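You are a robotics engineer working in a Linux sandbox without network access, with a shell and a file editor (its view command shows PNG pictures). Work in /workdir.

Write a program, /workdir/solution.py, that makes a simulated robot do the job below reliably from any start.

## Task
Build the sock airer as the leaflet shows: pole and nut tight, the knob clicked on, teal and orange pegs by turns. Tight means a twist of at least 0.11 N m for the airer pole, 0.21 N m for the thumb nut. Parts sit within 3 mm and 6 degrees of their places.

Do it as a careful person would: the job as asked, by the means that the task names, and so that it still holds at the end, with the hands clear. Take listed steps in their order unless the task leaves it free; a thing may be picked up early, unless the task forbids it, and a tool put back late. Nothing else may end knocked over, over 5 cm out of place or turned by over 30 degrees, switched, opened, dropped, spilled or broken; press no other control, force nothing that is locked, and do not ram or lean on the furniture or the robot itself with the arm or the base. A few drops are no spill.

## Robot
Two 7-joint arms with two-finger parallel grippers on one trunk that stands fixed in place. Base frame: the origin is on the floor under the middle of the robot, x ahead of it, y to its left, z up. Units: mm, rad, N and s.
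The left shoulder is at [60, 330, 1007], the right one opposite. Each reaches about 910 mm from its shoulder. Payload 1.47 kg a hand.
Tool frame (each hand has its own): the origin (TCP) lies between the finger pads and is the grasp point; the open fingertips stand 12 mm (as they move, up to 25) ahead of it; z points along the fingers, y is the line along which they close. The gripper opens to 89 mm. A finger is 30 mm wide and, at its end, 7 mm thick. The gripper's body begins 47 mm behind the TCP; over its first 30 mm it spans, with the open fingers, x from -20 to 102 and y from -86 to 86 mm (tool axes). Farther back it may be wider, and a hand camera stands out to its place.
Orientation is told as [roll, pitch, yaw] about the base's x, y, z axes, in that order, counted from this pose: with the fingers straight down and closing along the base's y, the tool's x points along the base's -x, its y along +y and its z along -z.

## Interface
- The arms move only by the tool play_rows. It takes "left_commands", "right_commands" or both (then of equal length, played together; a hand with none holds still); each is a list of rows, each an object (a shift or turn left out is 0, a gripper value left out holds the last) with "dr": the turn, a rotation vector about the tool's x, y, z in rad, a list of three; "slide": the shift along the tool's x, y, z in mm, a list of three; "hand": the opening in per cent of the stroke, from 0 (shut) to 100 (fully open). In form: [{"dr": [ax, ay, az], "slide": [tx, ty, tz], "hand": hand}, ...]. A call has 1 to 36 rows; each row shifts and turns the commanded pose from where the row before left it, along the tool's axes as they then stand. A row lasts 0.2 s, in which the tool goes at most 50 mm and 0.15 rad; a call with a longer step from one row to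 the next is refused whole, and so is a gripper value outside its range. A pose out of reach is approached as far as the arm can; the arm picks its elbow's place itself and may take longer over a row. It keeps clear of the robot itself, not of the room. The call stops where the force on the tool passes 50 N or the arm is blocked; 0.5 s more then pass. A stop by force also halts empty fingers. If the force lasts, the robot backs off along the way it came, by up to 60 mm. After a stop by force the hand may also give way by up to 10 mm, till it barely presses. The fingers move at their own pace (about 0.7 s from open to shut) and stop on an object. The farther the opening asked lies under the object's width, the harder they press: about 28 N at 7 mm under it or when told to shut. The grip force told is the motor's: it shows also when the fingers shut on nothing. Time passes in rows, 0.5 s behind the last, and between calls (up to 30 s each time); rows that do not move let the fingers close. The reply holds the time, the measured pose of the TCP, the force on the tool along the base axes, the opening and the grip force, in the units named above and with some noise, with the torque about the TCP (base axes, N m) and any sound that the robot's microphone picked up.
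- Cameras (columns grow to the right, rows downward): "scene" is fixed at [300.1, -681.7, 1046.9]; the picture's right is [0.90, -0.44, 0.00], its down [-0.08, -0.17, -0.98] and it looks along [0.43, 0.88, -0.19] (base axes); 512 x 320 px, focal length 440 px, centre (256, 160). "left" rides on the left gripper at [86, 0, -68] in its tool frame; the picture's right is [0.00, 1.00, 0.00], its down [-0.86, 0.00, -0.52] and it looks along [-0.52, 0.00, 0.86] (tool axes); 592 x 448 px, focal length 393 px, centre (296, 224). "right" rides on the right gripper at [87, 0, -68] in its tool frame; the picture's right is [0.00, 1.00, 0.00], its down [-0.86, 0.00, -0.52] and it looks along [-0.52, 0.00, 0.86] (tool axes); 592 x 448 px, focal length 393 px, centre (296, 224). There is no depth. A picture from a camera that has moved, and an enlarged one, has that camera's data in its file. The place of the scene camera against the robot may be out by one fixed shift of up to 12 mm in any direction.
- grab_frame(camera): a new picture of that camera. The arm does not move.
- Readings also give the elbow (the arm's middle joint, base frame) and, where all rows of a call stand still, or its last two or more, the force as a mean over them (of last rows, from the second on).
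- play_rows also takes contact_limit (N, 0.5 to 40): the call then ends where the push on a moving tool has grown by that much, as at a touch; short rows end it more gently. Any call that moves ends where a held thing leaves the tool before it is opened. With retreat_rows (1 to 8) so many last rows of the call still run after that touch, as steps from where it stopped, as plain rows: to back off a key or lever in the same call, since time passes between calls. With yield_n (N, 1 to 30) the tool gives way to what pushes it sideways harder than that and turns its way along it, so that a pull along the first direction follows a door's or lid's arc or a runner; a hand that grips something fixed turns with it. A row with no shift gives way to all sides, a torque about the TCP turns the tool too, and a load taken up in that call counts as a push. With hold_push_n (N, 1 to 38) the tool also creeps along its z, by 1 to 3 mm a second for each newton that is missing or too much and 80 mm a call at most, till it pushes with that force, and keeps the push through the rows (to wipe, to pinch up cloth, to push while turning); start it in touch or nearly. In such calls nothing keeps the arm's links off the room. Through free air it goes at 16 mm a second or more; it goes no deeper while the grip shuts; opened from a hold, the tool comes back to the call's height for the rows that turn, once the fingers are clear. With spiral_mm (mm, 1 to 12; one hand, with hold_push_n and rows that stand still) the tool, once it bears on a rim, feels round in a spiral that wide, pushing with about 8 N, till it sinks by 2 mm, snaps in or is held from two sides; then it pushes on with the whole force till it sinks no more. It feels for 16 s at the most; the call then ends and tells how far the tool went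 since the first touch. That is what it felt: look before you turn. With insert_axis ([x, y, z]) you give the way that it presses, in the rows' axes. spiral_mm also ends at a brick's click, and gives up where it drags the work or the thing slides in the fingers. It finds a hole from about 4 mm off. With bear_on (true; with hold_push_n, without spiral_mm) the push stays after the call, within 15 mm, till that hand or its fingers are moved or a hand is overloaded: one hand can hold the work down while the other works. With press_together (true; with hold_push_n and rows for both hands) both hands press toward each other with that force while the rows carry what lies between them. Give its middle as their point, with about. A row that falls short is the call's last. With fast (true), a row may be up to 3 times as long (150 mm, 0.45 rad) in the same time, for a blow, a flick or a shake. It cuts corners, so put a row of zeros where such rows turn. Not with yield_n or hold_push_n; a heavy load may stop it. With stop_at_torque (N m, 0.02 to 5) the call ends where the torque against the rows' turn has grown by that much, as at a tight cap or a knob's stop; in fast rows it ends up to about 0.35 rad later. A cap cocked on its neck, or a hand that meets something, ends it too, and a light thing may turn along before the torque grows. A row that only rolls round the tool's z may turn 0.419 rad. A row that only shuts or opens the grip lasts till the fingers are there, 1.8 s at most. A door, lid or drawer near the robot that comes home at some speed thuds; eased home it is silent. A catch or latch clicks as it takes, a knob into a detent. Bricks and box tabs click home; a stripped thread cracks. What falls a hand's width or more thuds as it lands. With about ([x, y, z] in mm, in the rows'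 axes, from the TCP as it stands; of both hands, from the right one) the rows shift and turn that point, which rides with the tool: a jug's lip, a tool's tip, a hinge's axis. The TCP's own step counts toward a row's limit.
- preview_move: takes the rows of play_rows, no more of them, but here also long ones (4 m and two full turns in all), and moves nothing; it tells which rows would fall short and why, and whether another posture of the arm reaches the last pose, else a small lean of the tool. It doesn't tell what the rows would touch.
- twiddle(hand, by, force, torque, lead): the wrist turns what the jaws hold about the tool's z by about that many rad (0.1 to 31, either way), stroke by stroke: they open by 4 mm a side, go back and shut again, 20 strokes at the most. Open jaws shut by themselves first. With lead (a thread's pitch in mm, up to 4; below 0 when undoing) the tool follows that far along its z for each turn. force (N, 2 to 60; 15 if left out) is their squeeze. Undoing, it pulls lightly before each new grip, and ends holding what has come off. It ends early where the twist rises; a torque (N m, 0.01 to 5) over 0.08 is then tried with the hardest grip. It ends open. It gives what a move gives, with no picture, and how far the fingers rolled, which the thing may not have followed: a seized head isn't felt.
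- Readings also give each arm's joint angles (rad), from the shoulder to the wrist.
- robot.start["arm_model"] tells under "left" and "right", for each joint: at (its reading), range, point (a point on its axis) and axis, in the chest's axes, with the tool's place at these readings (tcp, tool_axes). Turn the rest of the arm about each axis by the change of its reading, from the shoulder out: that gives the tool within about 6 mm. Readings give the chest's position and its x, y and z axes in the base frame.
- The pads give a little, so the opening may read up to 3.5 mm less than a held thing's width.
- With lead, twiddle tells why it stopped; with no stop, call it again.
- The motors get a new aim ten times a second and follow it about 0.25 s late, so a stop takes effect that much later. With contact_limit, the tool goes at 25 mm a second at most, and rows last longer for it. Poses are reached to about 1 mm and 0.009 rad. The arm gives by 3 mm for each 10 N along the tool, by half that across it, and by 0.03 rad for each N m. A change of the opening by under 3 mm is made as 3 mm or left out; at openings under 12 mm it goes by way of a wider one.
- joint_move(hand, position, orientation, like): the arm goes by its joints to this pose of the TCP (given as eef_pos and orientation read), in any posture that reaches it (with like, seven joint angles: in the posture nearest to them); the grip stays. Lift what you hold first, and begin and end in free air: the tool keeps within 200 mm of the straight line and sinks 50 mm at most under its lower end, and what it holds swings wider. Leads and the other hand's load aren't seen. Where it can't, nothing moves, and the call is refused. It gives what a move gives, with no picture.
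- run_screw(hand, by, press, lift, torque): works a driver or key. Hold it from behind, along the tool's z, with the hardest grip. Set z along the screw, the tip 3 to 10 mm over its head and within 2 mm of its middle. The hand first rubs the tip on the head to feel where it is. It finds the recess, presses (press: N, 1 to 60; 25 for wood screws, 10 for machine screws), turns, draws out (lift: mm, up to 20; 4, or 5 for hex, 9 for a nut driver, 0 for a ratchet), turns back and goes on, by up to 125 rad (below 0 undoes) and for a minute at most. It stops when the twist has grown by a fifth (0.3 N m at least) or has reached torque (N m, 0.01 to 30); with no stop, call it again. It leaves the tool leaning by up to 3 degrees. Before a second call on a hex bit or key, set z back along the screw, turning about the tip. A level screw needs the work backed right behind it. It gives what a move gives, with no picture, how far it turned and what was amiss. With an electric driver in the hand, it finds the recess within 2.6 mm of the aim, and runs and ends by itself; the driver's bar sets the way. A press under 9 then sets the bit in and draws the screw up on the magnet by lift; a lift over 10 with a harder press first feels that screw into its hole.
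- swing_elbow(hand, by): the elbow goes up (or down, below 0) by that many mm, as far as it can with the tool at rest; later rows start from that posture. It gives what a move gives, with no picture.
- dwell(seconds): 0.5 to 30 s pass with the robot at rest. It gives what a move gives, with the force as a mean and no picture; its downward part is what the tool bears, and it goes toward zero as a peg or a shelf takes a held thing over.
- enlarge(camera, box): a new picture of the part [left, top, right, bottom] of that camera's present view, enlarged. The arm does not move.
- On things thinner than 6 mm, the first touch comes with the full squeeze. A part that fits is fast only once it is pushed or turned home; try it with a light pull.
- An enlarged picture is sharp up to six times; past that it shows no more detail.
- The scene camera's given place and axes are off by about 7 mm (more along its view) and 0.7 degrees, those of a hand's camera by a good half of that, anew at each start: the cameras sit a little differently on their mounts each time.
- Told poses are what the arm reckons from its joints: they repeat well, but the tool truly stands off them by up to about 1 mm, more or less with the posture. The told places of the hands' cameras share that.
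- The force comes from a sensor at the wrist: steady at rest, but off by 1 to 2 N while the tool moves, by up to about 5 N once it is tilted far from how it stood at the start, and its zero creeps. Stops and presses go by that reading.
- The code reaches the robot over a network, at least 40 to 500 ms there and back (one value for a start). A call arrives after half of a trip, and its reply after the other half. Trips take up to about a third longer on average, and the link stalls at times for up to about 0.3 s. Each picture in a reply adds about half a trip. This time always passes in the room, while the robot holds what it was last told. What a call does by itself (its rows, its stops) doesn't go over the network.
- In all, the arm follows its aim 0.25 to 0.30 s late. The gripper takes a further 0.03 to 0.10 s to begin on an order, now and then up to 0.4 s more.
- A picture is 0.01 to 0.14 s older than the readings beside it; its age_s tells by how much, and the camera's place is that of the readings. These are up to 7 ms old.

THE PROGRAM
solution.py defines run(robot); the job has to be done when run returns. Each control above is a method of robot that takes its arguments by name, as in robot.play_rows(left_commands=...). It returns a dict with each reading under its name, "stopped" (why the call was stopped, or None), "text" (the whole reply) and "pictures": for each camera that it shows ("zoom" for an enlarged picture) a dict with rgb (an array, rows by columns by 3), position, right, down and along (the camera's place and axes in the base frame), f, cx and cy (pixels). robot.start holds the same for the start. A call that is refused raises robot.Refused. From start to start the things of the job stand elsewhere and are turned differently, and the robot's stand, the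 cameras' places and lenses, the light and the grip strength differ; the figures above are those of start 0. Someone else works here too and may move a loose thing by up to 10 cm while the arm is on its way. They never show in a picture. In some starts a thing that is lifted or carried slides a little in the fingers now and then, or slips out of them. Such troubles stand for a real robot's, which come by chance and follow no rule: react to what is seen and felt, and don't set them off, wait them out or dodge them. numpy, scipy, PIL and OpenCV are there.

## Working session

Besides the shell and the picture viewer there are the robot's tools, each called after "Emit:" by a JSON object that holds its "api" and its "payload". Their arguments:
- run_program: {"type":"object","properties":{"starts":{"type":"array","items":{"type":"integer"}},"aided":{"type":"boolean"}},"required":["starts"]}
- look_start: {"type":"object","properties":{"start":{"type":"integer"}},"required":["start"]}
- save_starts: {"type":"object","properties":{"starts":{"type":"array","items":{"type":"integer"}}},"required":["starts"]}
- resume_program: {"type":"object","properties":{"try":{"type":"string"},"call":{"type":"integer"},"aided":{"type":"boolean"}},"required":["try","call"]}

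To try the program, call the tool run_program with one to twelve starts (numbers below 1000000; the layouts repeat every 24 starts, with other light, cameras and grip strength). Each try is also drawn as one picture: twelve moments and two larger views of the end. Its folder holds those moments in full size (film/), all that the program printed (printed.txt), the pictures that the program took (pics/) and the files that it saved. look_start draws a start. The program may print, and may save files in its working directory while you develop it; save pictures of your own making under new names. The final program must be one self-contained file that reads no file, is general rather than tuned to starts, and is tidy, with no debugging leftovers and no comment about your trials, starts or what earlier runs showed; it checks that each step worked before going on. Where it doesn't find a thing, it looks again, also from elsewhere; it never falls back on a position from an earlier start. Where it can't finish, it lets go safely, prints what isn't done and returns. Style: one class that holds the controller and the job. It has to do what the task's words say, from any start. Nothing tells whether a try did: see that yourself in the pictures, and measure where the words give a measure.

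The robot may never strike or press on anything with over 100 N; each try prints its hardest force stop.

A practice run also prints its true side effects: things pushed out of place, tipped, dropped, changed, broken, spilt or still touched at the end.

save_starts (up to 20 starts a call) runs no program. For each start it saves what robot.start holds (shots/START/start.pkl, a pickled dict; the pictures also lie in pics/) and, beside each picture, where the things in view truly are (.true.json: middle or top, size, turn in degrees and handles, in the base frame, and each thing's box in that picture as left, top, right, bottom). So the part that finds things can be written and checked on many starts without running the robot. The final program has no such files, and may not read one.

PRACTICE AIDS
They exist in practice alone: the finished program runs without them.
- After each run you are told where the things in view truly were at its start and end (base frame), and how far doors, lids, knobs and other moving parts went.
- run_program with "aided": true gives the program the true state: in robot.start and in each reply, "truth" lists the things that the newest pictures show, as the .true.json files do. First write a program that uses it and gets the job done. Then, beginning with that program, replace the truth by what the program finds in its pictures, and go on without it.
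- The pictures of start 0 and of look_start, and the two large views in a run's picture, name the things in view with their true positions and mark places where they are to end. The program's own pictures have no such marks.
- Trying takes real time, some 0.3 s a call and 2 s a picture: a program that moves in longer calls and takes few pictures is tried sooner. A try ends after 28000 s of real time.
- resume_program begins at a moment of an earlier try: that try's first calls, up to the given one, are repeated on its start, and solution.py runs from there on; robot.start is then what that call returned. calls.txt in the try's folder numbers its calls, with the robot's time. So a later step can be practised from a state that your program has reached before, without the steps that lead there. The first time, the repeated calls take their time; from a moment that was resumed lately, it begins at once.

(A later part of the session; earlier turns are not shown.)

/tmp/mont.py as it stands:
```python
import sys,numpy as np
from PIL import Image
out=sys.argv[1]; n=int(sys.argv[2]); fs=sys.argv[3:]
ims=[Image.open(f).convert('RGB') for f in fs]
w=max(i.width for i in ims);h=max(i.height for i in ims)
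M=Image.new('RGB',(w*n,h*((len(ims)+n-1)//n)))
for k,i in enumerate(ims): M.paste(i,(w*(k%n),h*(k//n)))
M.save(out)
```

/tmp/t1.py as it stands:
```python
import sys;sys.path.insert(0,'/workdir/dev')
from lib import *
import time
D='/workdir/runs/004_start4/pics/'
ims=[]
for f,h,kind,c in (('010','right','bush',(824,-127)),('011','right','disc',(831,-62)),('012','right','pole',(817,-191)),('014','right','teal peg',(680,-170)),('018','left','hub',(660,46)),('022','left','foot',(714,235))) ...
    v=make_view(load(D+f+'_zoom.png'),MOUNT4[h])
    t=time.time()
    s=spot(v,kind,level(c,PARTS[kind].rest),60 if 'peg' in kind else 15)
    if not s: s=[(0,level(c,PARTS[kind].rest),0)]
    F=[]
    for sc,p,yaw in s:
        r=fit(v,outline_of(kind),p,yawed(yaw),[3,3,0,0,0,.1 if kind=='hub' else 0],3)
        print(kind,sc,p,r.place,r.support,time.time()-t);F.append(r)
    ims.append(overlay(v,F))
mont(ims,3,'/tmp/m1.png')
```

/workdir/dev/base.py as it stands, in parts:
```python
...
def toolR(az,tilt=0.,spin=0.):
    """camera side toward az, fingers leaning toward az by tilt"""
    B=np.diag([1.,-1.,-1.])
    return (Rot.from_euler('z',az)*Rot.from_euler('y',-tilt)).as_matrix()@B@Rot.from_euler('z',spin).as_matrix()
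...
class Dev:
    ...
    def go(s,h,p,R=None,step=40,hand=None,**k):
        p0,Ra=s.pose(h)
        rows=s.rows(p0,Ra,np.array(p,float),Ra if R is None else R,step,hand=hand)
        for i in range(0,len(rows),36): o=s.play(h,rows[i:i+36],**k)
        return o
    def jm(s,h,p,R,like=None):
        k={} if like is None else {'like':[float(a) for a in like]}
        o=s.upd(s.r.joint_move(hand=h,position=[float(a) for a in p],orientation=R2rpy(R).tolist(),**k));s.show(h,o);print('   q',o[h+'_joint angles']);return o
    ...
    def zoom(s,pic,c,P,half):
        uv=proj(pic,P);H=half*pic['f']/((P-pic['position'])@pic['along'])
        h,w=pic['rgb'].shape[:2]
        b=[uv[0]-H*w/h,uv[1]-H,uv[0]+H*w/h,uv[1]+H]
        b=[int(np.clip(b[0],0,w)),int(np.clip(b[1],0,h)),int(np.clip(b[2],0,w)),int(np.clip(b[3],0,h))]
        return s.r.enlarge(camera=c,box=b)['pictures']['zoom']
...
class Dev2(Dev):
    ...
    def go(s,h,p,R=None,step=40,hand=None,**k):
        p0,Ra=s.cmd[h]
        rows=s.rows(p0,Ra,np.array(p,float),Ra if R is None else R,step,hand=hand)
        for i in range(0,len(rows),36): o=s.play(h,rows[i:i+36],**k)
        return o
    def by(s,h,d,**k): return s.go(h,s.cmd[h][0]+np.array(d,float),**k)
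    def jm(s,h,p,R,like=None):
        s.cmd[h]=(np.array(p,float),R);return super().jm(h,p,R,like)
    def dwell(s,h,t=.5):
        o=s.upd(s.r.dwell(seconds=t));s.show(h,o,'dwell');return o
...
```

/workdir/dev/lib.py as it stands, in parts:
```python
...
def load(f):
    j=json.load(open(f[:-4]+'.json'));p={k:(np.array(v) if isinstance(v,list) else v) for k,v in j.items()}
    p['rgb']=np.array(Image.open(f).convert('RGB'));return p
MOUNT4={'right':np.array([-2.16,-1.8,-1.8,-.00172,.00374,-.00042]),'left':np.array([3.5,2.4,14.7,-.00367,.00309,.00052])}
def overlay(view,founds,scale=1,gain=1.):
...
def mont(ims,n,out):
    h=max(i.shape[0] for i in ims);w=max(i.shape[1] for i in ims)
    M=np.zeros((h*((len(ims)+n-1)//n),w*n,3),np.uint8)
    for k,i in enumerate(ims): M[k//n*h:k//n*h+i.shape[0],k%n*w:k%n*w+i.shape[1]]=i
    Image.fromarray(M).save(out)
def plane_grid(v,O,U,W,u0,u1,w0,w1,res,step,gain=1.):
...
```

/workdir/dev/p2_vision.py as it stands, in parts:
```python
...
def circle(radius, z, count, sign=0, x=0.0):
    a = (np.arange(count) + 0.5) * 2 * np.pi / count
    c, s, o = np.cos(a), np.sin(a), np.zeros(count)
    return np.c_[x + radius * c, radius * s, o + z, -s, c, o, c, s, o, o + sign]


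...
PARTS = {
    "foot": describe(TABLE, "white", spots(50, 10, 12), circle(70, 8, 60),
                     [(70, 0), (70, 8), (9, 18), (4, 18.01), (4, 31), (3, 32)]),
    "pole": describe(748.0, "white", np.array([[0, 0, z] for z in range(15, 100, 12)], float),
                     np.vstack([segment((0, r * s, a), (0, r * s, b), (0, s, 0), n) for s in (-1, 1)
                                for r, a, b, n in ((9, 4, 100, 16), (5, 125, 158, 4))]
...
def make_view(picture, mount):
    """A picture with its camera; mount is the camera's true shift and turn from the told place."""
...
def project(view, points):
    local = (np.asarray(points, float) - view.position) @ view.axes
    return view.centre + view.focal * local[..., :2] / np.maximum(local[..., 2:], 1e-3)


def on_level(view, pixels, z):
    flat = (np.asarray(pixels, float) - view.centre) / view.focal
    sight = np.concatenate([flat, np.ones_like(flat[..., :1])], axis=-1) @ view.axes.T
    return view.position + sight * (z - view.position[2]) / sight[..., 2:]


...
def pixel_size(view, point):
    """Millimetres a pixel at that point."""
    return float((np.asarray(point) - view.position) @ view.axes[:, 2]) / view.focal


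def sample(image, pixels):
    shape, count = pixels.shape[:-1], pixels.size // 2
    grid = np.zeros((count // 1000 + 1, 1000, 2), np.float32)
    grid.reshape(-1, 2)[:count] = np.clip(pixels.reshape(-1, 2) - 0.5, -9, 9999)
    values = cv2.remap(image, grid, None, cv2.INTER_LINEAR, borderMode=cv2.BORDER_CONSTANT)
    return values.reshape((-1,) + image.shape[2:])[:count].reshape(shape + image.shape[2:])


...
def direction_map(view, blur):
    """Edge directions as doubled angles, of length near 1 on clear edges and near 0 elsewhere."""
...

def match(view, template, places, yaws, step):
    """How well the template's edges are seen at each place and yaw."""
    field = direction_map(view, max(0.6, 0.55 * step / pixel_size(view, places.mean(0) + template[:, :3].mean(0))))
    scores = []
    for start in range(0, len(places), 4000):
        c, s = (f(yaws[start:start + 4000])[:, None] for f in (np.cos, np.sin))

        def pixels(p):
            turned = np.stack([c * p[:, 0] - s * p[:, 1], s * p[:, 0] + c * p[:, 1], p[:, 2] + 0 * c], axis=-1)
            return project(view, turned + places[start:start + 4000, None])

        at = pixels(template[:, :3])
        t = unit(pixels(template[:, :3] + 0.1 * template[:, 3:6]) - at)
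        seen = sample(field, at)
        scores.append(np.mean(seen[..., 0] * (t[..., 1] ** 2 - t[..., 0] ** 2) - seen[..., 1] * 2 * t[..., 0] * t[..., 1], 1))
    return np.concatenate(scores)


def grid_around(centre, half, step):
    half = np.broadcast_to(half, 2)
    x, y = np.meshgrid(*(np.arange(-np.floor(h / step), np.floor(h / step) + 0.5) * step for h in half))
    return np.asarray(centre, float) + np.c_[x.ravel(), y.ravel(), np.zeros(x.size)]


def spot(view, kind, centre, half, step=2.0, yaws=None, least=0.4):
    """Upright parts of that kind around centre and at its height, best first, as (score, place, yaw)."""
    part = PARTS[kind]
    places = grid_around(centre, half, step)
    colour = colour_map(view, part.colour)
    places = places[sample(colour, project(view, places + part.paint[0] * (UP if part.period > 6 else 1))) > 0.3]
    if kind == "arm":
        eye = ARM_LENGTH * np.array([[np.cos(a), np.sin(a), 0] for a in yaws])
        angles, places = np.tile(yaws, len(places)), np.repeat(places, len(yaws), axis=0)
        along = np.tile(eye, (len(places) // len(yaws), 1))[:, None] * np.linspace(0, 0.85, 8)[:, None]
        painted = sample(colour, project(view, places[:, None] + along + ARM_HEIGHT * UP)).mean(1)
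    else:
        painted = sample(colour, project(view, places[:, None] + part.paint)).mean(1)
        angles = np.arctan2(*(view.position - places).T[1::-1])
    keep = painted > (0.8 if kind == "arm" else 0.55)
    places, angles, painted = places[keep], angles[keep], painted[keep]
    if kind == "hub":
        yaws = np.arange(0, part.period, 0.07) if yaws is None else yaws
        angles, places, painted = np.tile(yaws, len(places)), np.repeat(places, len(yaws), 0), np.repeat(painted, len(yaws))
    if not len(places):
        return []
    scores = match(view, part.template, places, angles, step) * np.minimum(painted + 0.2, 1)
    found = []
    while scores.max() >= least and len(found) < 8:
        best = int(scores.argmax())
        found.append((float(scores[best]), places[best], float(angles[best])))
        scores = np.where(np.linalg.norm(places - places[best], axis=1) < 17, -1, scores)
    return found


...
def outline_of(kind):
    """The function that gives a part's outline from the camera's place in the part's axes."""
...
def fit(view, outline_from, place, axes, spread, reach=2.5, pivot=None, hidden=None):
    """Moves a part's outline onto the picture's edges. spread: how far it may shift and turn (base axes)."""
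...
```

View /tmp/m1.png

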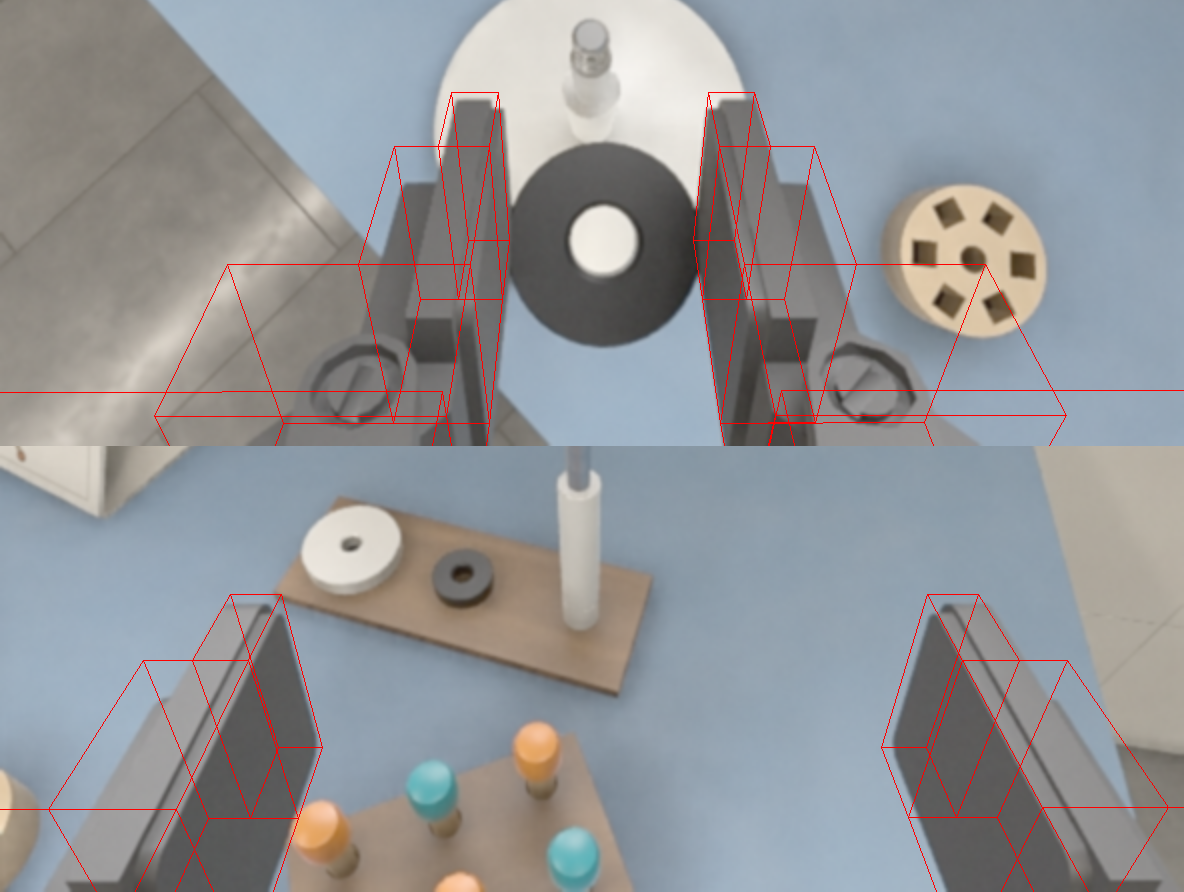

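```bash
cd /workdir
cat > dev/p1_geom.py <<'EOF'
"""Builds the sock airer: foot, pole, bush, hub, six arms, disc, nut, knob and six pegs."""
from types import SimpleNamespace

import cv2
import numpy as np
from scipy.ndimage import gaussian_filter1d
from scipy.spatial.transform import Rotation

UP = np.array([0.0, 0.0, 1.0])
UPRIGHT = np.eye(3)
HANDS = ("left", "right")
TABLE = 740.0

# The arm: shoulder to wrist when stretched, and where the wrist lies from the TCP.
ARM_SPAN, WRIST_BACK, WRIST_ASIDE = 649.0, 247.0, 76.0
STROKE = 88.8
LOOK_DOWN = 0.544  # with the tool leaning by this, its camera looks straight down
FINGERS_DOWN = np.diag([1.0, -1.0, -1.0])
TOLD_ZERO = np.diag([-1.0, 1.0, -1.0])


# ---------------------------------------------------------------- geometry

def rot(vector):
    return Rotation.from_rotvec(np.asarray(vector, float)).as_matrix()


def rotvec(matrix):
    return Rotation.from_matrix(matrix).as_rotvec()


def yawed(angle):
    return rot(np.multiply.outer(angle, UP))


def unit(vector):
    vector = np.asarray(vector, float)
    return vector / (np.linalg.norm(vector, axis=-1, keepdims=True) + 1e-12)


def toward(angle):
    return np.array([np.cos(angle), np.sin(angle), 0.0])


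def bearing(vector):
    return float(np.arctan2(vector[1], vector[0]))


def wrap(angle, period=2 * np.pi):
    return (angle + period / 2) % period - period / 2


def level(point, z):
    return np.array([point[0], point[1], z], float)


def apart(a, b):
    """Distance seen from above."""
    return float(np.hypot(a[0] - b[0], a[1] - b[1]))


def swing(a, b):
    """The shortest turn, as a rotation vector, that takes direction a to direction b."""
    axis = np.cross(a, b)
    return unit(axis) * np.arctan2(np.linalg.norm(axis), np.dot(a, b))


def attitude(heading, lean=0.0, lean_to=None):
    """Tool axes: fingers down, camera toward heading, then leaning so that the fingers point toward lean_to."""
    lean_to = heading if lean_to is None else lean_to
    return rot(-lean * toward(lean_to + np.pi / 2)) @ yawed(heading) @ FINGERS_DOWN


def heading_and_lean(axes):
    """The heading of tool axes, and their lean as a rotation vector counted from that heading."""
    lean = swing(-UP, axes[:, 2])
    heading = bearing((rot(-lean) @ axes)[:, 0])
    return heading, yawed(-heading) @ lean


def wrist_point(shoulder, position, axes):
    behind = position - WRIST_BACK * axes[:, 2]
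    aside = shoulder - behind
    return behind + WRIST_ASIDE * unit(aside - (aside @ axes[:, 2]) * axes[:, 2])


def spare_reach(shoulder, position, axes):
    return ARM_SPAN - np.linalg.norm(wrist_point(shoulder, position, axes) - shoulder)


def within_reach(shoulder, position, axes, spare=5.0):
    """The position, drawn toward the shoulder as far as the arm needs."""
    while spare_reach(shoulder, position, axes) < spare and apart(position, shoulder) > 300:
        position = position + 2.0 * toward(bearing(shoulder - position))
    return position


def tip_ahead(width):
    """How far the fingertips stand ahead of the TCP at that opening."""
    return np.sqrt(55.0 ** 2 - (width / 2 - 8.9) ** 2) - 29.5


def gripper_boxes(width):
    """The hand with its camera and wrist, as boxes in the tool's axes."""
    tip = tip_ahead(width)
    fingers = [[(-half, half), sorted((side * width / 2, side * (width / 2 + thick))), (tip - end, tip - start)]
               for side in (-1, 1)
               for half, thick, start, end in ((15.5, 7, 0, 12), (15.5, 13, 12, 42), (16, 24, 42, 58), (20, 48, 58, 95))]
    body = [[(-21, 29), (-51, 51), (-80, -44)], [(-38, 38), (-51, 51), (-152, -80)], [(-57, -32), (-18, 18), (-122, -81)],
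            [(72, 114), (-22, 22), (-108, -60)], [(37, 82), (-10, 10), (-135, -92)], [(-40, 40), (-40, 40), (-290, -152)]]
    return np.array(fingers + body, float)


def box_gaps(points, origin, axes, boxes):
    """Each point's distance from the nearest of the boxes."""
    local = ((points - origin) @ axes)[:, None]
    outside = np.maximum(np.maximum(boxes[..., 0] - local, local - boxes[..., 1]), 0)
    return np.sqrt(np.einsum("pbk,pbk->pb", outside, outside).min(axis=1))


def lowest(origin, axes, boxes):
    return origin[2] + np.min(boxes * axes[2][:, None], axis=2).sum(axis=1).min()


def screened(eye, points, origin, axes, boxes):
    """Which points the boxes hide from the eye."""
    start, way = (eye - origin) @ axes, ((points - eye) @ axes)[:, None, :, None]
    cuts = (boxes - start[:, None]) / np.where(np.abs(way) < 1e-9, 1e-9, way)
    enter, leave = cuts.min(axis=3).max(axis=2), cuts.max(axis=3).min(axis=2)
    return np.any((enter < leave) & (enter < 0.995) & (leave > 0), axis=1)
EOF
python3 - <<'EOF'
s=open('/workdir/dev/p2_vision.py').read()
a=s.index('def match(');b=s.index('def grid_around')
s=s[:a]+'''def match(view, template, places, axes, step):
    """How well the template's edges are seen at each of the poses."""
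    size = pixel_size(view, places.mean(0) + axes[0] @ template[:, :3].mean(0))
    field = direction_map(view, max(0.6, 0.55 * step / size))
    scores = []
    for start in range(0, len(places), 2000):
        turn, shift = axes[start:start + 2000].transpose(0, 2, 1), places[start:start + 2000, None]
        at = project(view, template[:, :3] @ turn + shift)
        t = unit(project(view, (template[:, :3] + 0.1 * template[:, 3:6]) @ turn + shift) - at)
        seen = sample(field, at)
        scores.append(np.mean(seen[..., 0] * (t[..., 1] ** 2 - t[..., 0] ** 2) - seen[..., 1] * 2 * t[..., 0] * t[..., 1], 1))
    return np.concatenate(scores)


'''+s[b:]
s=s.replace("match(view, part.template, places, angles, step)","match(view, part.template, places, yawed(angles), step)")
open('/workdir/dev/p2_vision.py','w').write(s)
EOF
python3 /tmp/t1.py
cat > solution.py <<'EOF'
import sys;sys.path.insert(0,'/workdir/dev')
from base import *
def run(robot):
    d=Dev2(robot);d.show=lambda *a:None
    def look(h,P,tilt,az,dist,half,first=False):
        R=toolR(az,tilt);v=R@np.array([-np.sin(.544),0,np.cos(.544)])
        p=np.array(P,float)-v*dist-R@np.array([87,0,-68.])
        print(p)
        d.go(h,p+[0,0,120],R);d.go(h,p,R,step=20,contact_limit=6);d.dwell(h,1.)
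        pic=d.pic(h);d.zoom(pic,h,np.array(P,float),half);d.by(h,[0,0,120])
    d.jm('right',[450,-250,1000],toolR(.3,.8),like=[0.3,0,0,1.5,0,1.,0])
    d.jm('left',[450,350,1000],toolR(0,.8),like=[0.,0,0,1.5,0,1.,0])
    look('right',(644,-147,800),1.45,.3,190,28)
    look('right',NUT,1.35,.5,200,20)
    look('right',KNOB,1.35,.3,200,22)
    d.go('right',[450,-300,1000],toolR(.3,.8))
    look('left',(714,235,750),1.35,-.1,260,60)
    look('left',(574,493,765),1.35,0,210,48)
EOF
cat > /tmp/t3.py <<'EOF'
import sys;sys.path.insert(0,'/workdir/dev')
from lib import *
for f,h in(('017_left','left'),('008_right','right'),('021_left','left')):
    v=make_view(load('/workdir/runs/004_start4/pics/'+f+'.png'),MOUNT4[h])
    for k in('nut','knob'): print(f,k,spot(v,k,[650,0,740],200)[:2])
EOF
python3 /tmp/t3.py
```

```text
bush 0.8446129691700176 [ 824. -127.  748.] [ 824.336 -126.764  748.   ] 0.9568965517241379 0.049977779388427734
disc 0.9821375364174845 [831. -62. 748.] [831.404 -62.05  748.   ] 0.9918032786885246 0.04812049865722656
pole 0.9269890449576687 [ 817. -191.  748.] [ 817.043 -191.228  748.   ] 1.0 0.04495859146118164
teal peg 0.9667348056077353 [ 700. -160.  744.] [ 699.513 -159.979  744.   ] 0.8214285714285714 0.04228329658508301
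teal peg 0.9603446648644859 [ 644. -146.  744.] [ 644.477 -146.773  744.   ] 0.6179775280898876 0.057877540588378906
teal peg 0.927927403521084 [ 686. -216.  744.] [ 686.399 -215.548  744.   ] 0.5576923076923077 0.07200479507446289
hub 0.8424022351841319 [660.  46. 740.] [660.304  46.574 740.   ] 1.0 0.0795435905456543
foot 0 [714. 235. 740.] [714. 235. 740.] 0.0 0.01516866683959961
017_left nut [(0.9442549180904866, array([550.,  30., 740.]), 0.2368119542313899)]
017_left knob [(0.893788547598936, array([586., -68., 740.]), 1.5220807797367548)]
008_right nut [(0.9612227942741504, array([550.,  30., 740.]), -0.9662044829097436)]
008_right knob [(0.9541905318087703, array([586., -68., 740.]), -0.7603067492983528)]
021_left nut []
021_left knob []
```

```bash
cd /workdir && sed -i 's/NUT/(550,30,747)/; s/KNOB/(586,-68,756)/' solution.py
```

```text
(no output)
```

Emit:
{"api": "run_program", "payload": {"starts": [4]}}

```text
start 4: the program ran to its end; ended at 72 s after 33 calls; force stops 0; side effects: none; picture: runs/011_start4/film.png
truly, at the start (base frame, mm): airer foot middle [714.0, 235.0, 756.0], turned -98.0 degrees; bearing bush middle [824.0, -127.0, 753.0], turned -96.0 degrees; airer hub middle [660.0, 46.0, 752.0], turned -112.0 degrees; airer arm middle [574.0, 493.0, 762.0], turned -95.0 degrees; dolly peg middle [644.0, -147.0, 781.0], turned -58.0 degrees; airer arm middle [616.0, 489.0, 762.0], turned -95.0 degrees; dolly peg middle [665.0, -181.0, 781.0], turned -58.0 degrees; airer arm middle [657.0, 485.0, 762.0], turned -95.0 degrees; dolly peg middle [686.0, -215.0, 781.0], turned -58.0 degrees; airer arm middle [699.0, 481.0, 762.0], turned -95.0 degrees; dolly peg middle [678.0, -126.0, 781.0], turned -58.0 degrees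; airer arm middle [741.0, 478.0, 762.0], turned -95.0 degrees; dolly peg middle [699.0, -160.0, 781.0], turned -58.0 degrees; airer arm middle [783.0, 474.0, 762.0], turned -95.0 degrees; dolly peg middle [720.0, -194.0, 781.0], turned -58.0 degrees; clamp disc middle [831.0, -62.0, 753.0], turned -96.0 degrees
truly, at the end (base frame, mm): airer foot middle [714.0, 235.0, 756.0], turned -98.0 degrees; bearing bush middle [824.0, -127.0, 753.0], turned -96.0 degrees; airer hub middle [660.0, 46.0, 752.0], turned -112.0 degrees; airer arm middle [574.0, 493.0, 762.0], turned -95.0 degrees; dolly peg middle [644.0, -147.0, 781.0], turned -58.0 degrees; airer arm middle [616.0, 489.0, 762.0], turned -95.0 degrees; dolly peg middle [665.0, -181.0, 781.0], turned -58.0 degrees; airer arm middle [657.0, 485.0, 762.0], turned -95.0 degrees; dolly peg middle [686.0, -215.0, 781.0], turned -58.0 degrees; airer arm middle [699.0, 481.0, 762.0], turned -95.0 degrees; dolly peg middle [678.0, -126.0, 781.0], turned -58.0 degrees; airer arm middle [741.0, 478.0, 762.0], turned -95.0 degrees; dolly peg middle [699.0, -160.0, 781.0], turned -58.0 degrees; airer arm middle [783.0, 474.0, 762.0], turned -95.0 degrees; dolly peg middle [720.0, -194.0, 781.0], turned -58.0 degrees; clamp disc middle [831.0, -62.0, 753.0], turned -96.0 degrees
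   q [-0.325, -0.801, 0.592, 2.815, 1.229, 0.442, -1.005]
   q [0.513, -0.897, -0.716, 2.85, -1.18, 0.408, 0.75]
[ 555.61482592 -174.34073827  822.65056222]
[464.8665299  -16.50862668 785.69762474]
[493.32369356 -96.66814106 794.69762474]
[574.40044218 249.00667586 830.24102821]
[469.77569388 493.         810.62152531]
```

```bash
cd /workdir && ls runs/011_start4/pics | grep zoom.png; cat > /tmp/t4.py <<'EOF'
import sys,glob;sys.path.insert(0,'/workdir/dev')
from lib import *
fs=sorted(glob.glob('/workdir/runs/011_start4/pics/*zoom.png'))
ims=[]
for f,h,kind,c in zip(fs,('right','right','right','left','left'),('teal peg','nut','knob','foot','arm'),((644.4,-146.8),(550,30),(586,-68),(714,235),(574+50.5*np.sin(np.radians(5)),493+50.5))):
    v=make_view(load(f),MOUNT4[h])
    r=fit(v,outline_of(kind),level(c,PARTS[kind].rest),yawed(np.radians(-95)),[3,3,0,0,0,.1 if kind=='arm' else 0],2.5)
    print(kind,r.place,r.support)
    ims.append(overlay(v,[r],1.5,1.4))
mont(ims,2,'/tmp/m1.png')
EOF
python3 /tmp/t4.py
```

```text
009_zoom.png
017_zoom.png
025_zoom.png
034_zoom.png
042_zoom.png
teal peg [ 644.364 -146.445  744.   ] 0.7802197802197802
nut [549.766  30.399 740.   ] 0.6864406779661016
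knob [584.73  -67.484 740.   ] 0.5641025641025641
foot [715.528 234.293 740.   ] 0.5697674418604651
arm [577.5   543.527 747.   ] 0.8415841584158416
```

View /tmp/m1.png

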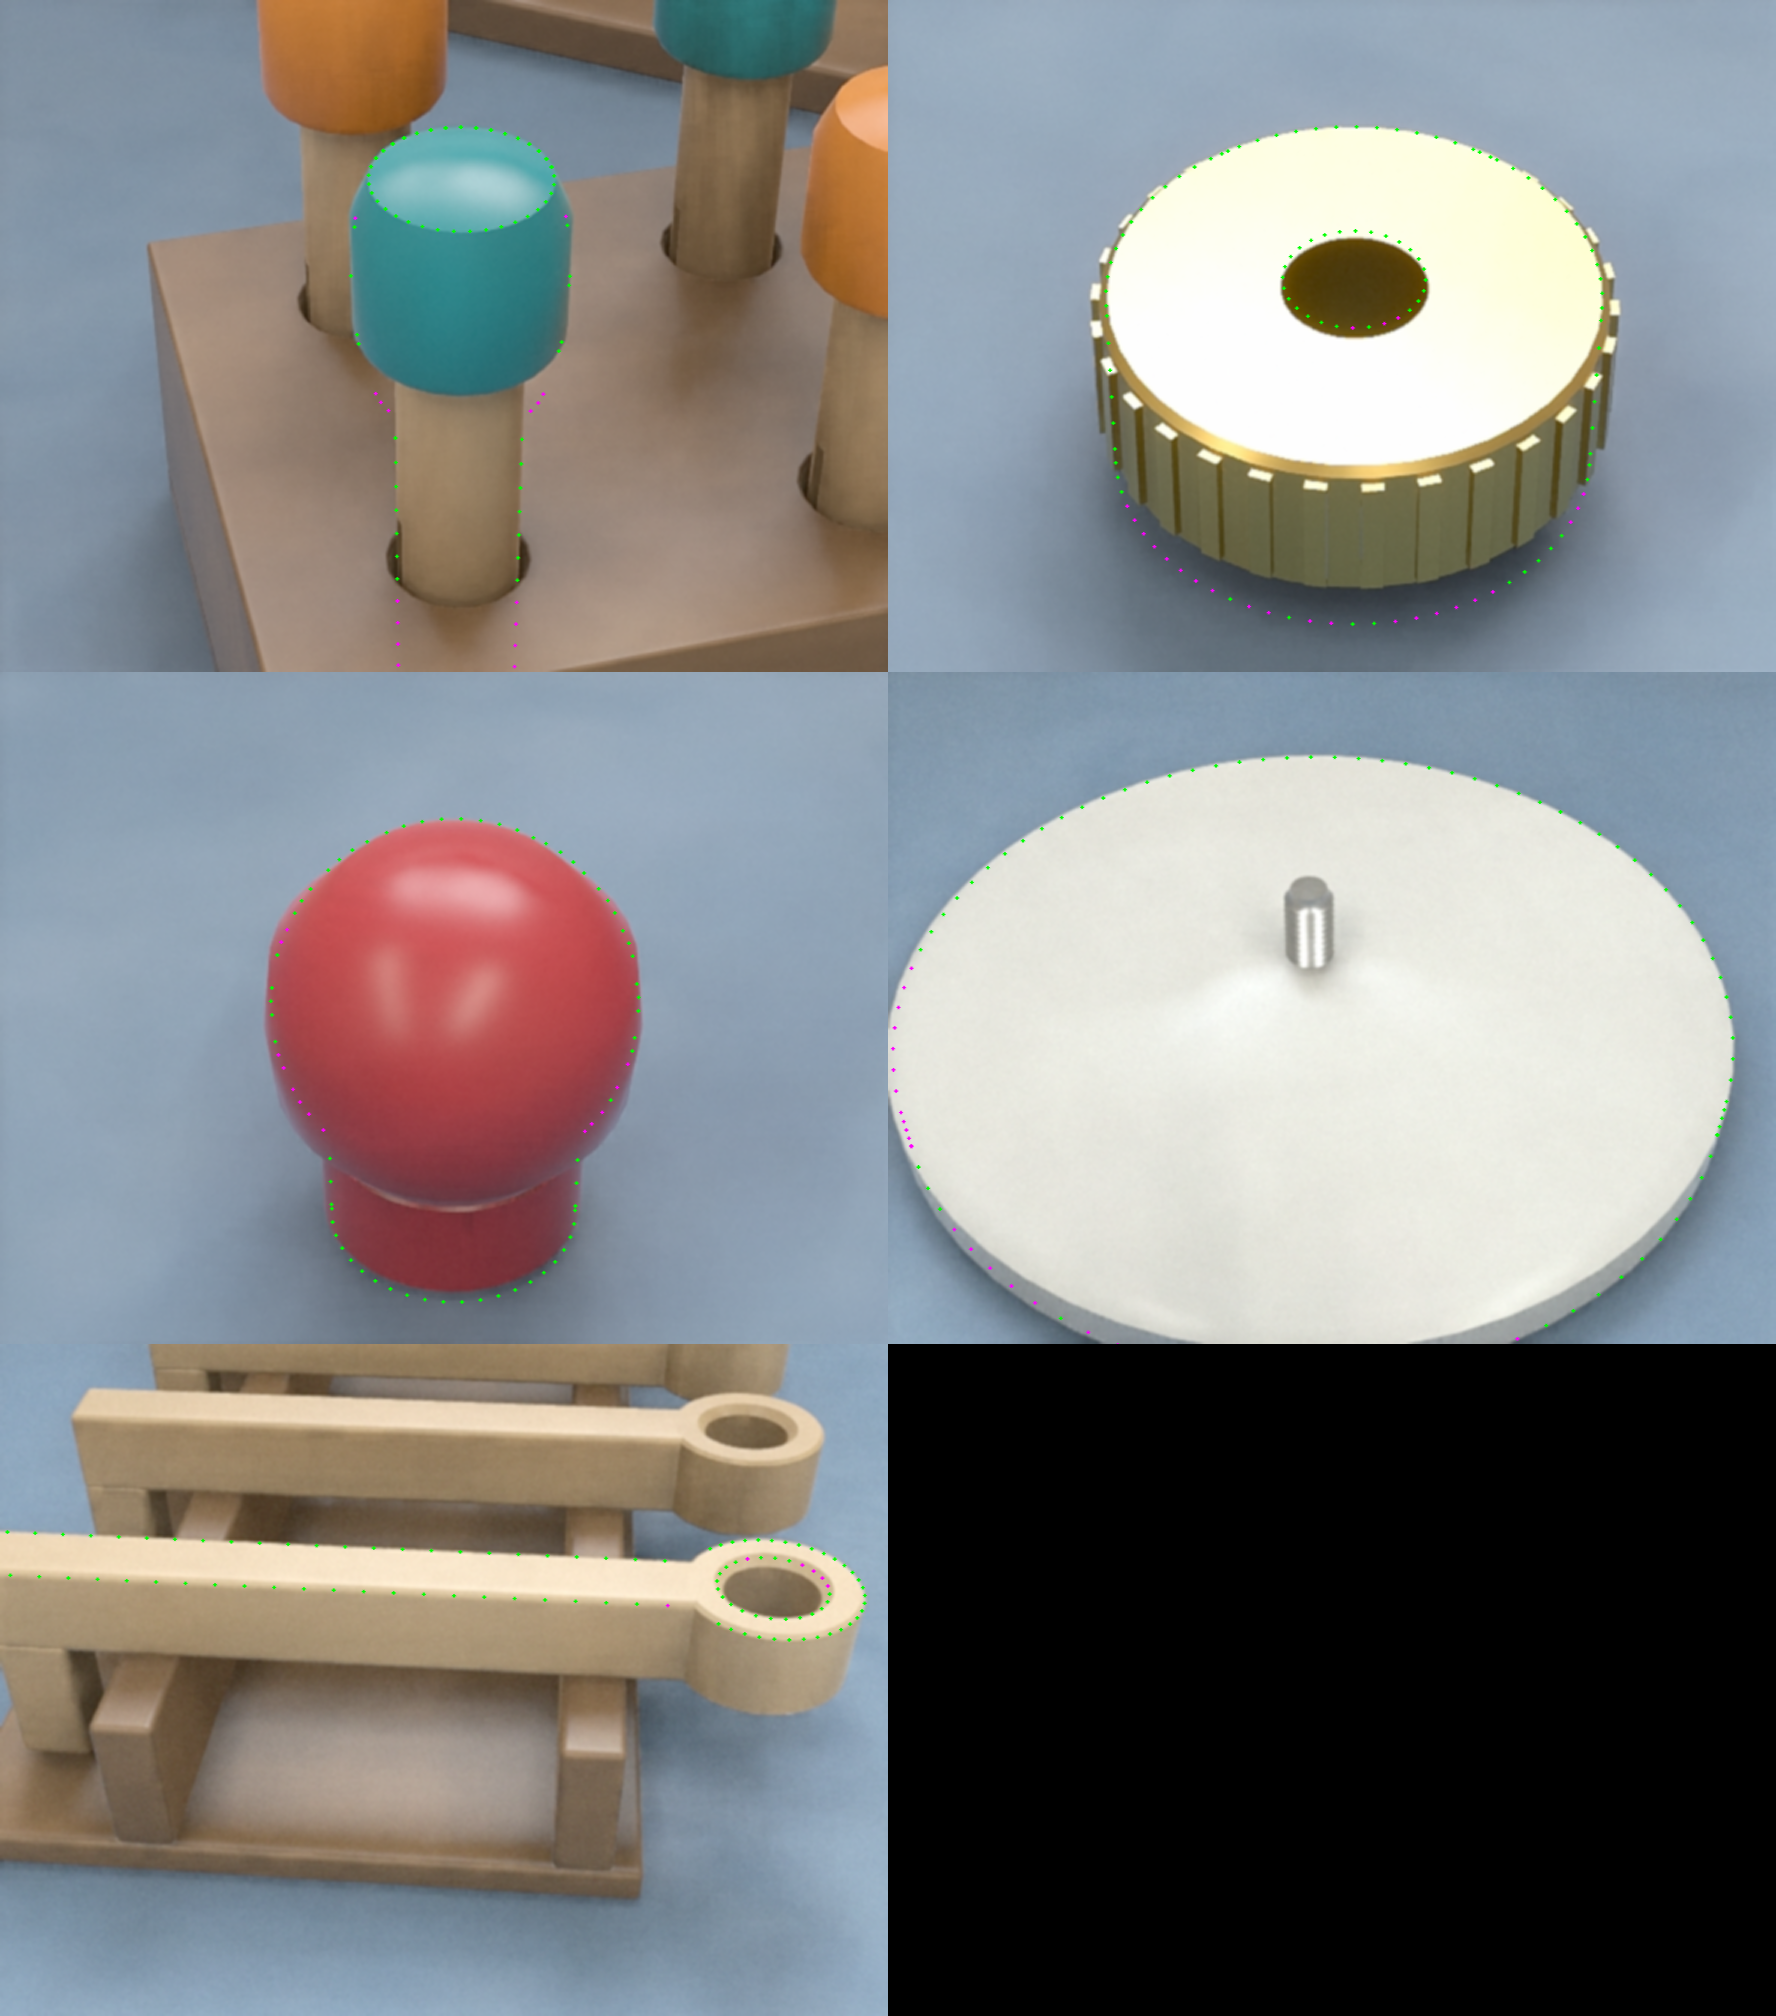

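```bash
cd /workdir && cat > /tmp/t5.py <<'EOF'
import sys,glob;sys.path.insert(0,'/workdir/dev')
from lib import *
D='/workdir/runs/011_start4/pics/'
def hull(v,mask,c,z0,zs,seed):
    m=cv2.resize(mask.astype(np.float32),None,fx=4,fy=4,interpolation=cv2.INTER_CUBIC)>0
    n,lab=cv2.connectedComponents(m.astype(np.uint8));s=(project(v,seed)*4).astype(int)
    cs,_=cv2.findContours((lab==lab[s[1],s[0]]).astype(np.uint8),cv2.RETR_EXTERNAL,cv2.CHAIN_APPROX_NONE)
    uv=(cs[0][:,0]+.5)/4
    for z in zs:
        P=on_level(v,uv,z0+z)[:,:2]-c
        fw=unit(np.array(c)-v.position[:2]);a=P@fw;b=P@np.array([-fw[1],fw[0]])
        r=np.hypot(a,b)
        print(z,*['%.2f'%r[k].min() for k in((b>0),(b<0),(a>abs(b)*3),(a<-abs(b)*3)) if k.any()],end=' | ')
    print()
for f,h in(('017_left','left'),('008_right','right')):
    v=make_view(load('/workdir/runs/004_start4/pics/'+f+'.png'),MOUNT4[h])
    for k,c in(('nut',(550,30)),('knob',(586,-68))):
        r=fit(v,outline_of(k),level(c,740),UPRIGHT,[3,3,0,0,0,0],2.5);print(k,r.place,r.support,v.position)
v=make_view(load(D+'025_zoom.png'),MOUNT4['right']);I=v.image
hull(v,I[...,0]-I[...,2]-10,(585.2,-67.3),740,np.arange(0,36,1.),[585,-67,760])
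v=make_view(load(D+'009_zoom.png'),MOUNT4['right']);I=v.image
hull(v,I[...,1]-I[...,0]-25,(644.4,-146.5),744,np.arange(54,76,1.),[644,-147,808])
v=make_view(load(D+'017_zoom.png'),MOUNT4['right']);I=v.image
hull(v,I[...,0]-I[...,2]+10,(550.2,30.4),740,np.arange(2,15,.5),[550,30,746])
EOF
python3 /tmp/t5.py; python3 /tmp/mont.py /tmp/m1.png 3 runs/003_start4/pics/00{1,2,3}_zoom.png
```

```text
nut [548.225  29.47  740.   ] 0.5130434782608696 [591.263  39.959 967.716]
knob [585.358 -66.894 740.   ] 0.7777777777777778 [591.263  39.959 967.716]
nut [548.932  30.141 740.   ] 0.6521739130434783 [ 678.462 -155.935 1124.793]
knob [585.845 -67.315 740.   ] 0.8732394366197183 [ 678.462 -155.935 1124.793]
0.0 8.11 8.11 35.44 8.11 | 1.0 8.84 8.63 34.57 8.96 | 2.0 8.84 8.62 33.69 9.78 | 3.0 8.83 8.50 32.81 10.58 | 4.0 8.77 8.38 31.89 11.38 | 5.0 8.73 8.35 30.96 12.18 | 6.0 8.76 8.42 30.03 12.93 | 7.0 8.89 8.59 29.13 13.67 | 8.0 9.12 8.84 28.20 14.42 | 9.0 9.44 9.18 27.29 15.17 | 10.0 9.83 9.59 26.36 15.90 | 11.0 10.29 10.05 25.45 16.61 | 12.0 10.81 10.54 24.53 17.29 | 13.0 11.26 11.00 23.62 18.00 | 14.0 11.60 11.35 22.67 18.66 | 15.0 11.84 11.68 21.75 19.29 | 16.0 12.08 11.92 20.82 19.87 | 17.0 12.24 12.12 19.85 20.48 | 18.0 12.34 12.22 18.88 21.06 | 19.0 12.34 12.24 17.95 21.61 | 20.0 12.29 12.17 16.96 22.10 | 21.0 12.22 12.11 15.95 22.54 | 22.0 12.12 12.01 14.92 22.91 | 23.0 12.03 11.90 13.87 23.11 | 24.0 11.59 11.49 12.85 23.21 | 25.0 10.80 10.72 11.80 23.17 | 26.0 10.02 9.94 10.71 23.16 | 27.0 9.22 9.15 9.60 22.53 | 28.0 8.42 8.35 8.49 23.04 | 29.0 7.36 7.35 7.35 23.66 | 30.0 6.17 6.17 6.17 24.27 | 31.0 4.99 4.99 4.99 24.88 | 32.0 3.81 3.81 3.81 25.47 | 33.0 2.63 2.63 2.63 26.07 | 34.0 1.45 1.45 1.45 26.59 | 35.0 0.27 0.27 0.27 27.09 | 
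54.0 3.54 3.54 29.32 3.54 | 55.0 4.74 4.74 28.84 4.74 | 56.0 5.93 5.94 28.13 5.93 | 57.0 7.13 7.13 27.36 7.13 | 58.0 8.33 7.98 26.63 8.33 | 59.0 8.81 8.09 25.65 9.48 | 60.0 8.88 8.26 24.71 10.60 | 61.0 8.87 8.36 23.71 11.70 | 62.0 8.90 8.44 22.63 12.79 | 63.0 8.94 8.55 21.46 13.81 | 64.0 8.95 8.64 20.26 14.81 | 65.0 8.95 8.70 19.08 15.78 | 66.0 8.94 8.73 17.86 16.73 | 67.0 8.97 8.76 16.51 17.65 | 68.0 8.98 8.78 15.20 18.53 | 69.0 8.99 8.79 13.95 19.36 | 70.0 8.89 8.64 12.71 20.16 | 71.0 8.53 8.37 11.35 20.83 | 72.0 8.09 7.98 9.90 21.50 | 73.0 7.71 7.78 8.45 21.72 | 74.0 6.84 6.92 6.91 22.00 | 75.0 5.36 5.37 5.36 22.29 | 
2.0 14.45 14.31 26.63 14.31 | 2.5 14.80 14.66 26.12 14.74 | 3.0 15.13 14.85 25.57 15.17 | 3.5 15.32 14.96 25.04 15.60 | 4.0 15.47 15.06 24.48 16.03 | 4.5 15.55 15.16 23.94 16.46 | 5.0 15.64 15.29 23.40 16.90 | 5.5 15.74 15.36 22.86 17.33 | 6.0 15.74 15.38 22.30 17.67 | 6.5 15.76 15.39 21.77 18.09 | 7.0 15.74 15.40 21.22 18.52 | 7.5 15.74 15.41 20.69 18.94 | 8.0 15.76 15.40 20.15 19.37 | 8.5 15.76 15.40 19.63 19.80 | 9.0 15.74 15.41 19.08 20.23 | 9.5 15.74 15.42 18.55 20.60 | 10.0 15.76 15.45 18.00 21.01 | 10.5 15.79 15.48 17.44 21.43 | 11.0 15.70 15.38 16.87 21.86 | 11.5 15.57 15.28 16.30 22.24 | 12.0 15.45 15.15 15.73 22.62 | 12.5 15.18 14.94 15.16 22.97 | 13.0 14.59 14.58 14.59 23.39 | 13.5 13.99 14.00 13.99 23.82 | 14.0 13.40 13.40 13.40 24.20 | 14.5 12.81 12.81 12.81 24.60 | 
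```

View /tmp/m1.png

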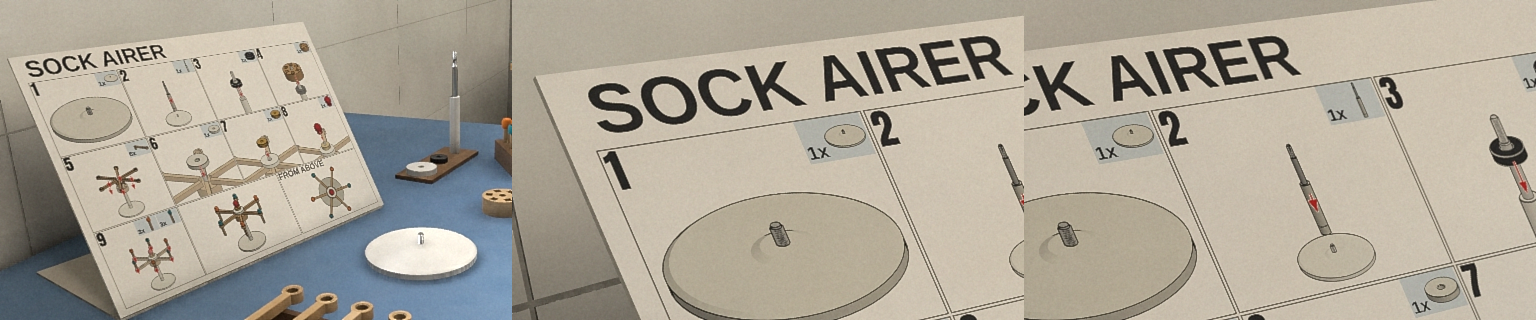

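```bash
cd /workdir && cat > /tmp/t6.py <<'EOF'
import sys,glob;sys.path.insert(0,'/workdir/dev')
from lib import *
V=[make_view(load('/workdir/runs/'+f+'.png'),MOUNT4[h]) for f,h in(('011_start4/pics/017_zoom','right'),('004_start4/pics/019_zoom','left'),('004_start4/pics/008_right','right'))]
for z in(12,13,14):
    for v in V:
        c=on_level(v,project(V[0],[550,30.4,753]),740+z) if v is V[0] else np.array([550,30.4,740+z])
        r=fit(v,lambda e:circle(4.3,0,40,1),c,UPRIGHT,[3,3,0,0,0,0],3.5);print(z,r.place,r.support)
v=V[0]
for z in(12,13):
  for R in(4.2,4.3,4.4,14.2,14.4,14.6):
    c=on_level(v,project(V[0],[550,30.4,753]),740+z)
    r=fit(v,lambda e:circle(R,0,60,1 if R<5 else -1),c,UPRIGHT,[3,3,0,0,0,0],1.5)
    e=r.edges;P=on_level(v,e.pixels,740+z)-r.place;print(z,R,r.place,np.median(np.hypot(P[:,0],P[:,1])))
# arm side profile
v=make_view(load('/workdir/runs/011_start4/pics/042_zoom.png'),MOUNT4['left'])
U=toward(np.radians(-95));N=toward(np.radians(-185))
O=np.array([577.5,543.5,747])
a=plane_grid(v,O+5*N,U,UP,-10,110,-5,35,.1,5,1.3);b=plane_grid(v,O+30*UP,U,-N,60,115,-15,15,.075,2,1.)
v=make_view(load('/workdir/runs/011_start4/pics/034_zoom.png'),MOUNT4['left'])
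mont([a,b],1,'/tmp/m1.png')
for zz in(6,7,8):
  r=fit(v,lambda e:circle(70,zz,200)[np.cos(np.arange(200)*np.pi/100)>0.2],np.array([714,235,740.]),UPRIGHT,[3,3,0,0,0,0],3);print(zz,r.place,r.support)
r=fit(v,lambda e:circle(3,32,20),np.array([714,235,740.]),UPRIGHT,[3,3,0,0,0,0],1.5);print(r.place)
EOF
python3 /tmp/t6.py
```

```text
12 [551.031  31.022 752.   ] 1.0
12 [548.376  29.583 752.   ] 1.0
12 [548.642  30.702 752.   ] 1.0
13 [550.081  30.52  753.   ] 1.0
13 [548.575  29.631 753.   ] 1.0
13 [548.985  30.212 753.   ] 1.0
14 [549.131  30.019 754.   ] 1.0
14 [548.773  29.68  754.   ] 1.0
14 [549.341  29.741 754.   ] 1.0
12 4.2 [550.973  30.96  752.   ] 4.380806245859247
12 4.3 [551.031  31.021 752.   ] 4.3810156734833665
12 4.4 [551.035  31.024 752.   ] 4.3810005946096195
12 14.2 [550.827  30.473 752.   ] 14.147056179706494
12 14.4 [550.677  30.873 752.   ] 14.339494871080504
12 14.6 [550.99   31.006 752.   ] 14.695539766544385
13 4.2 [550.062  30.501 753.   ] 4.3517338438206
13 4.3 [550.081  30.52  753.   ] 4.348226524311862
13 4.4 [550.085  30.522 753.   ] 4.348330241800365
13 14.2 [549.694  30.229 753.   ] 14.146285132890766
13 14.4 [549.869  30.45  753.   ] 14.59158072536964
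13 14.6 [550.083  30.521 753.   ] 14.605056594439063
6 [719.04  234.524 740.   ] 0.7471264367816092
7 [717.537 234.656 740.   ] 0.8390804597701149
8 [716.001 234.771 740.   ] 0.9885057471264368
[714.198 234.974 740.   ]
```

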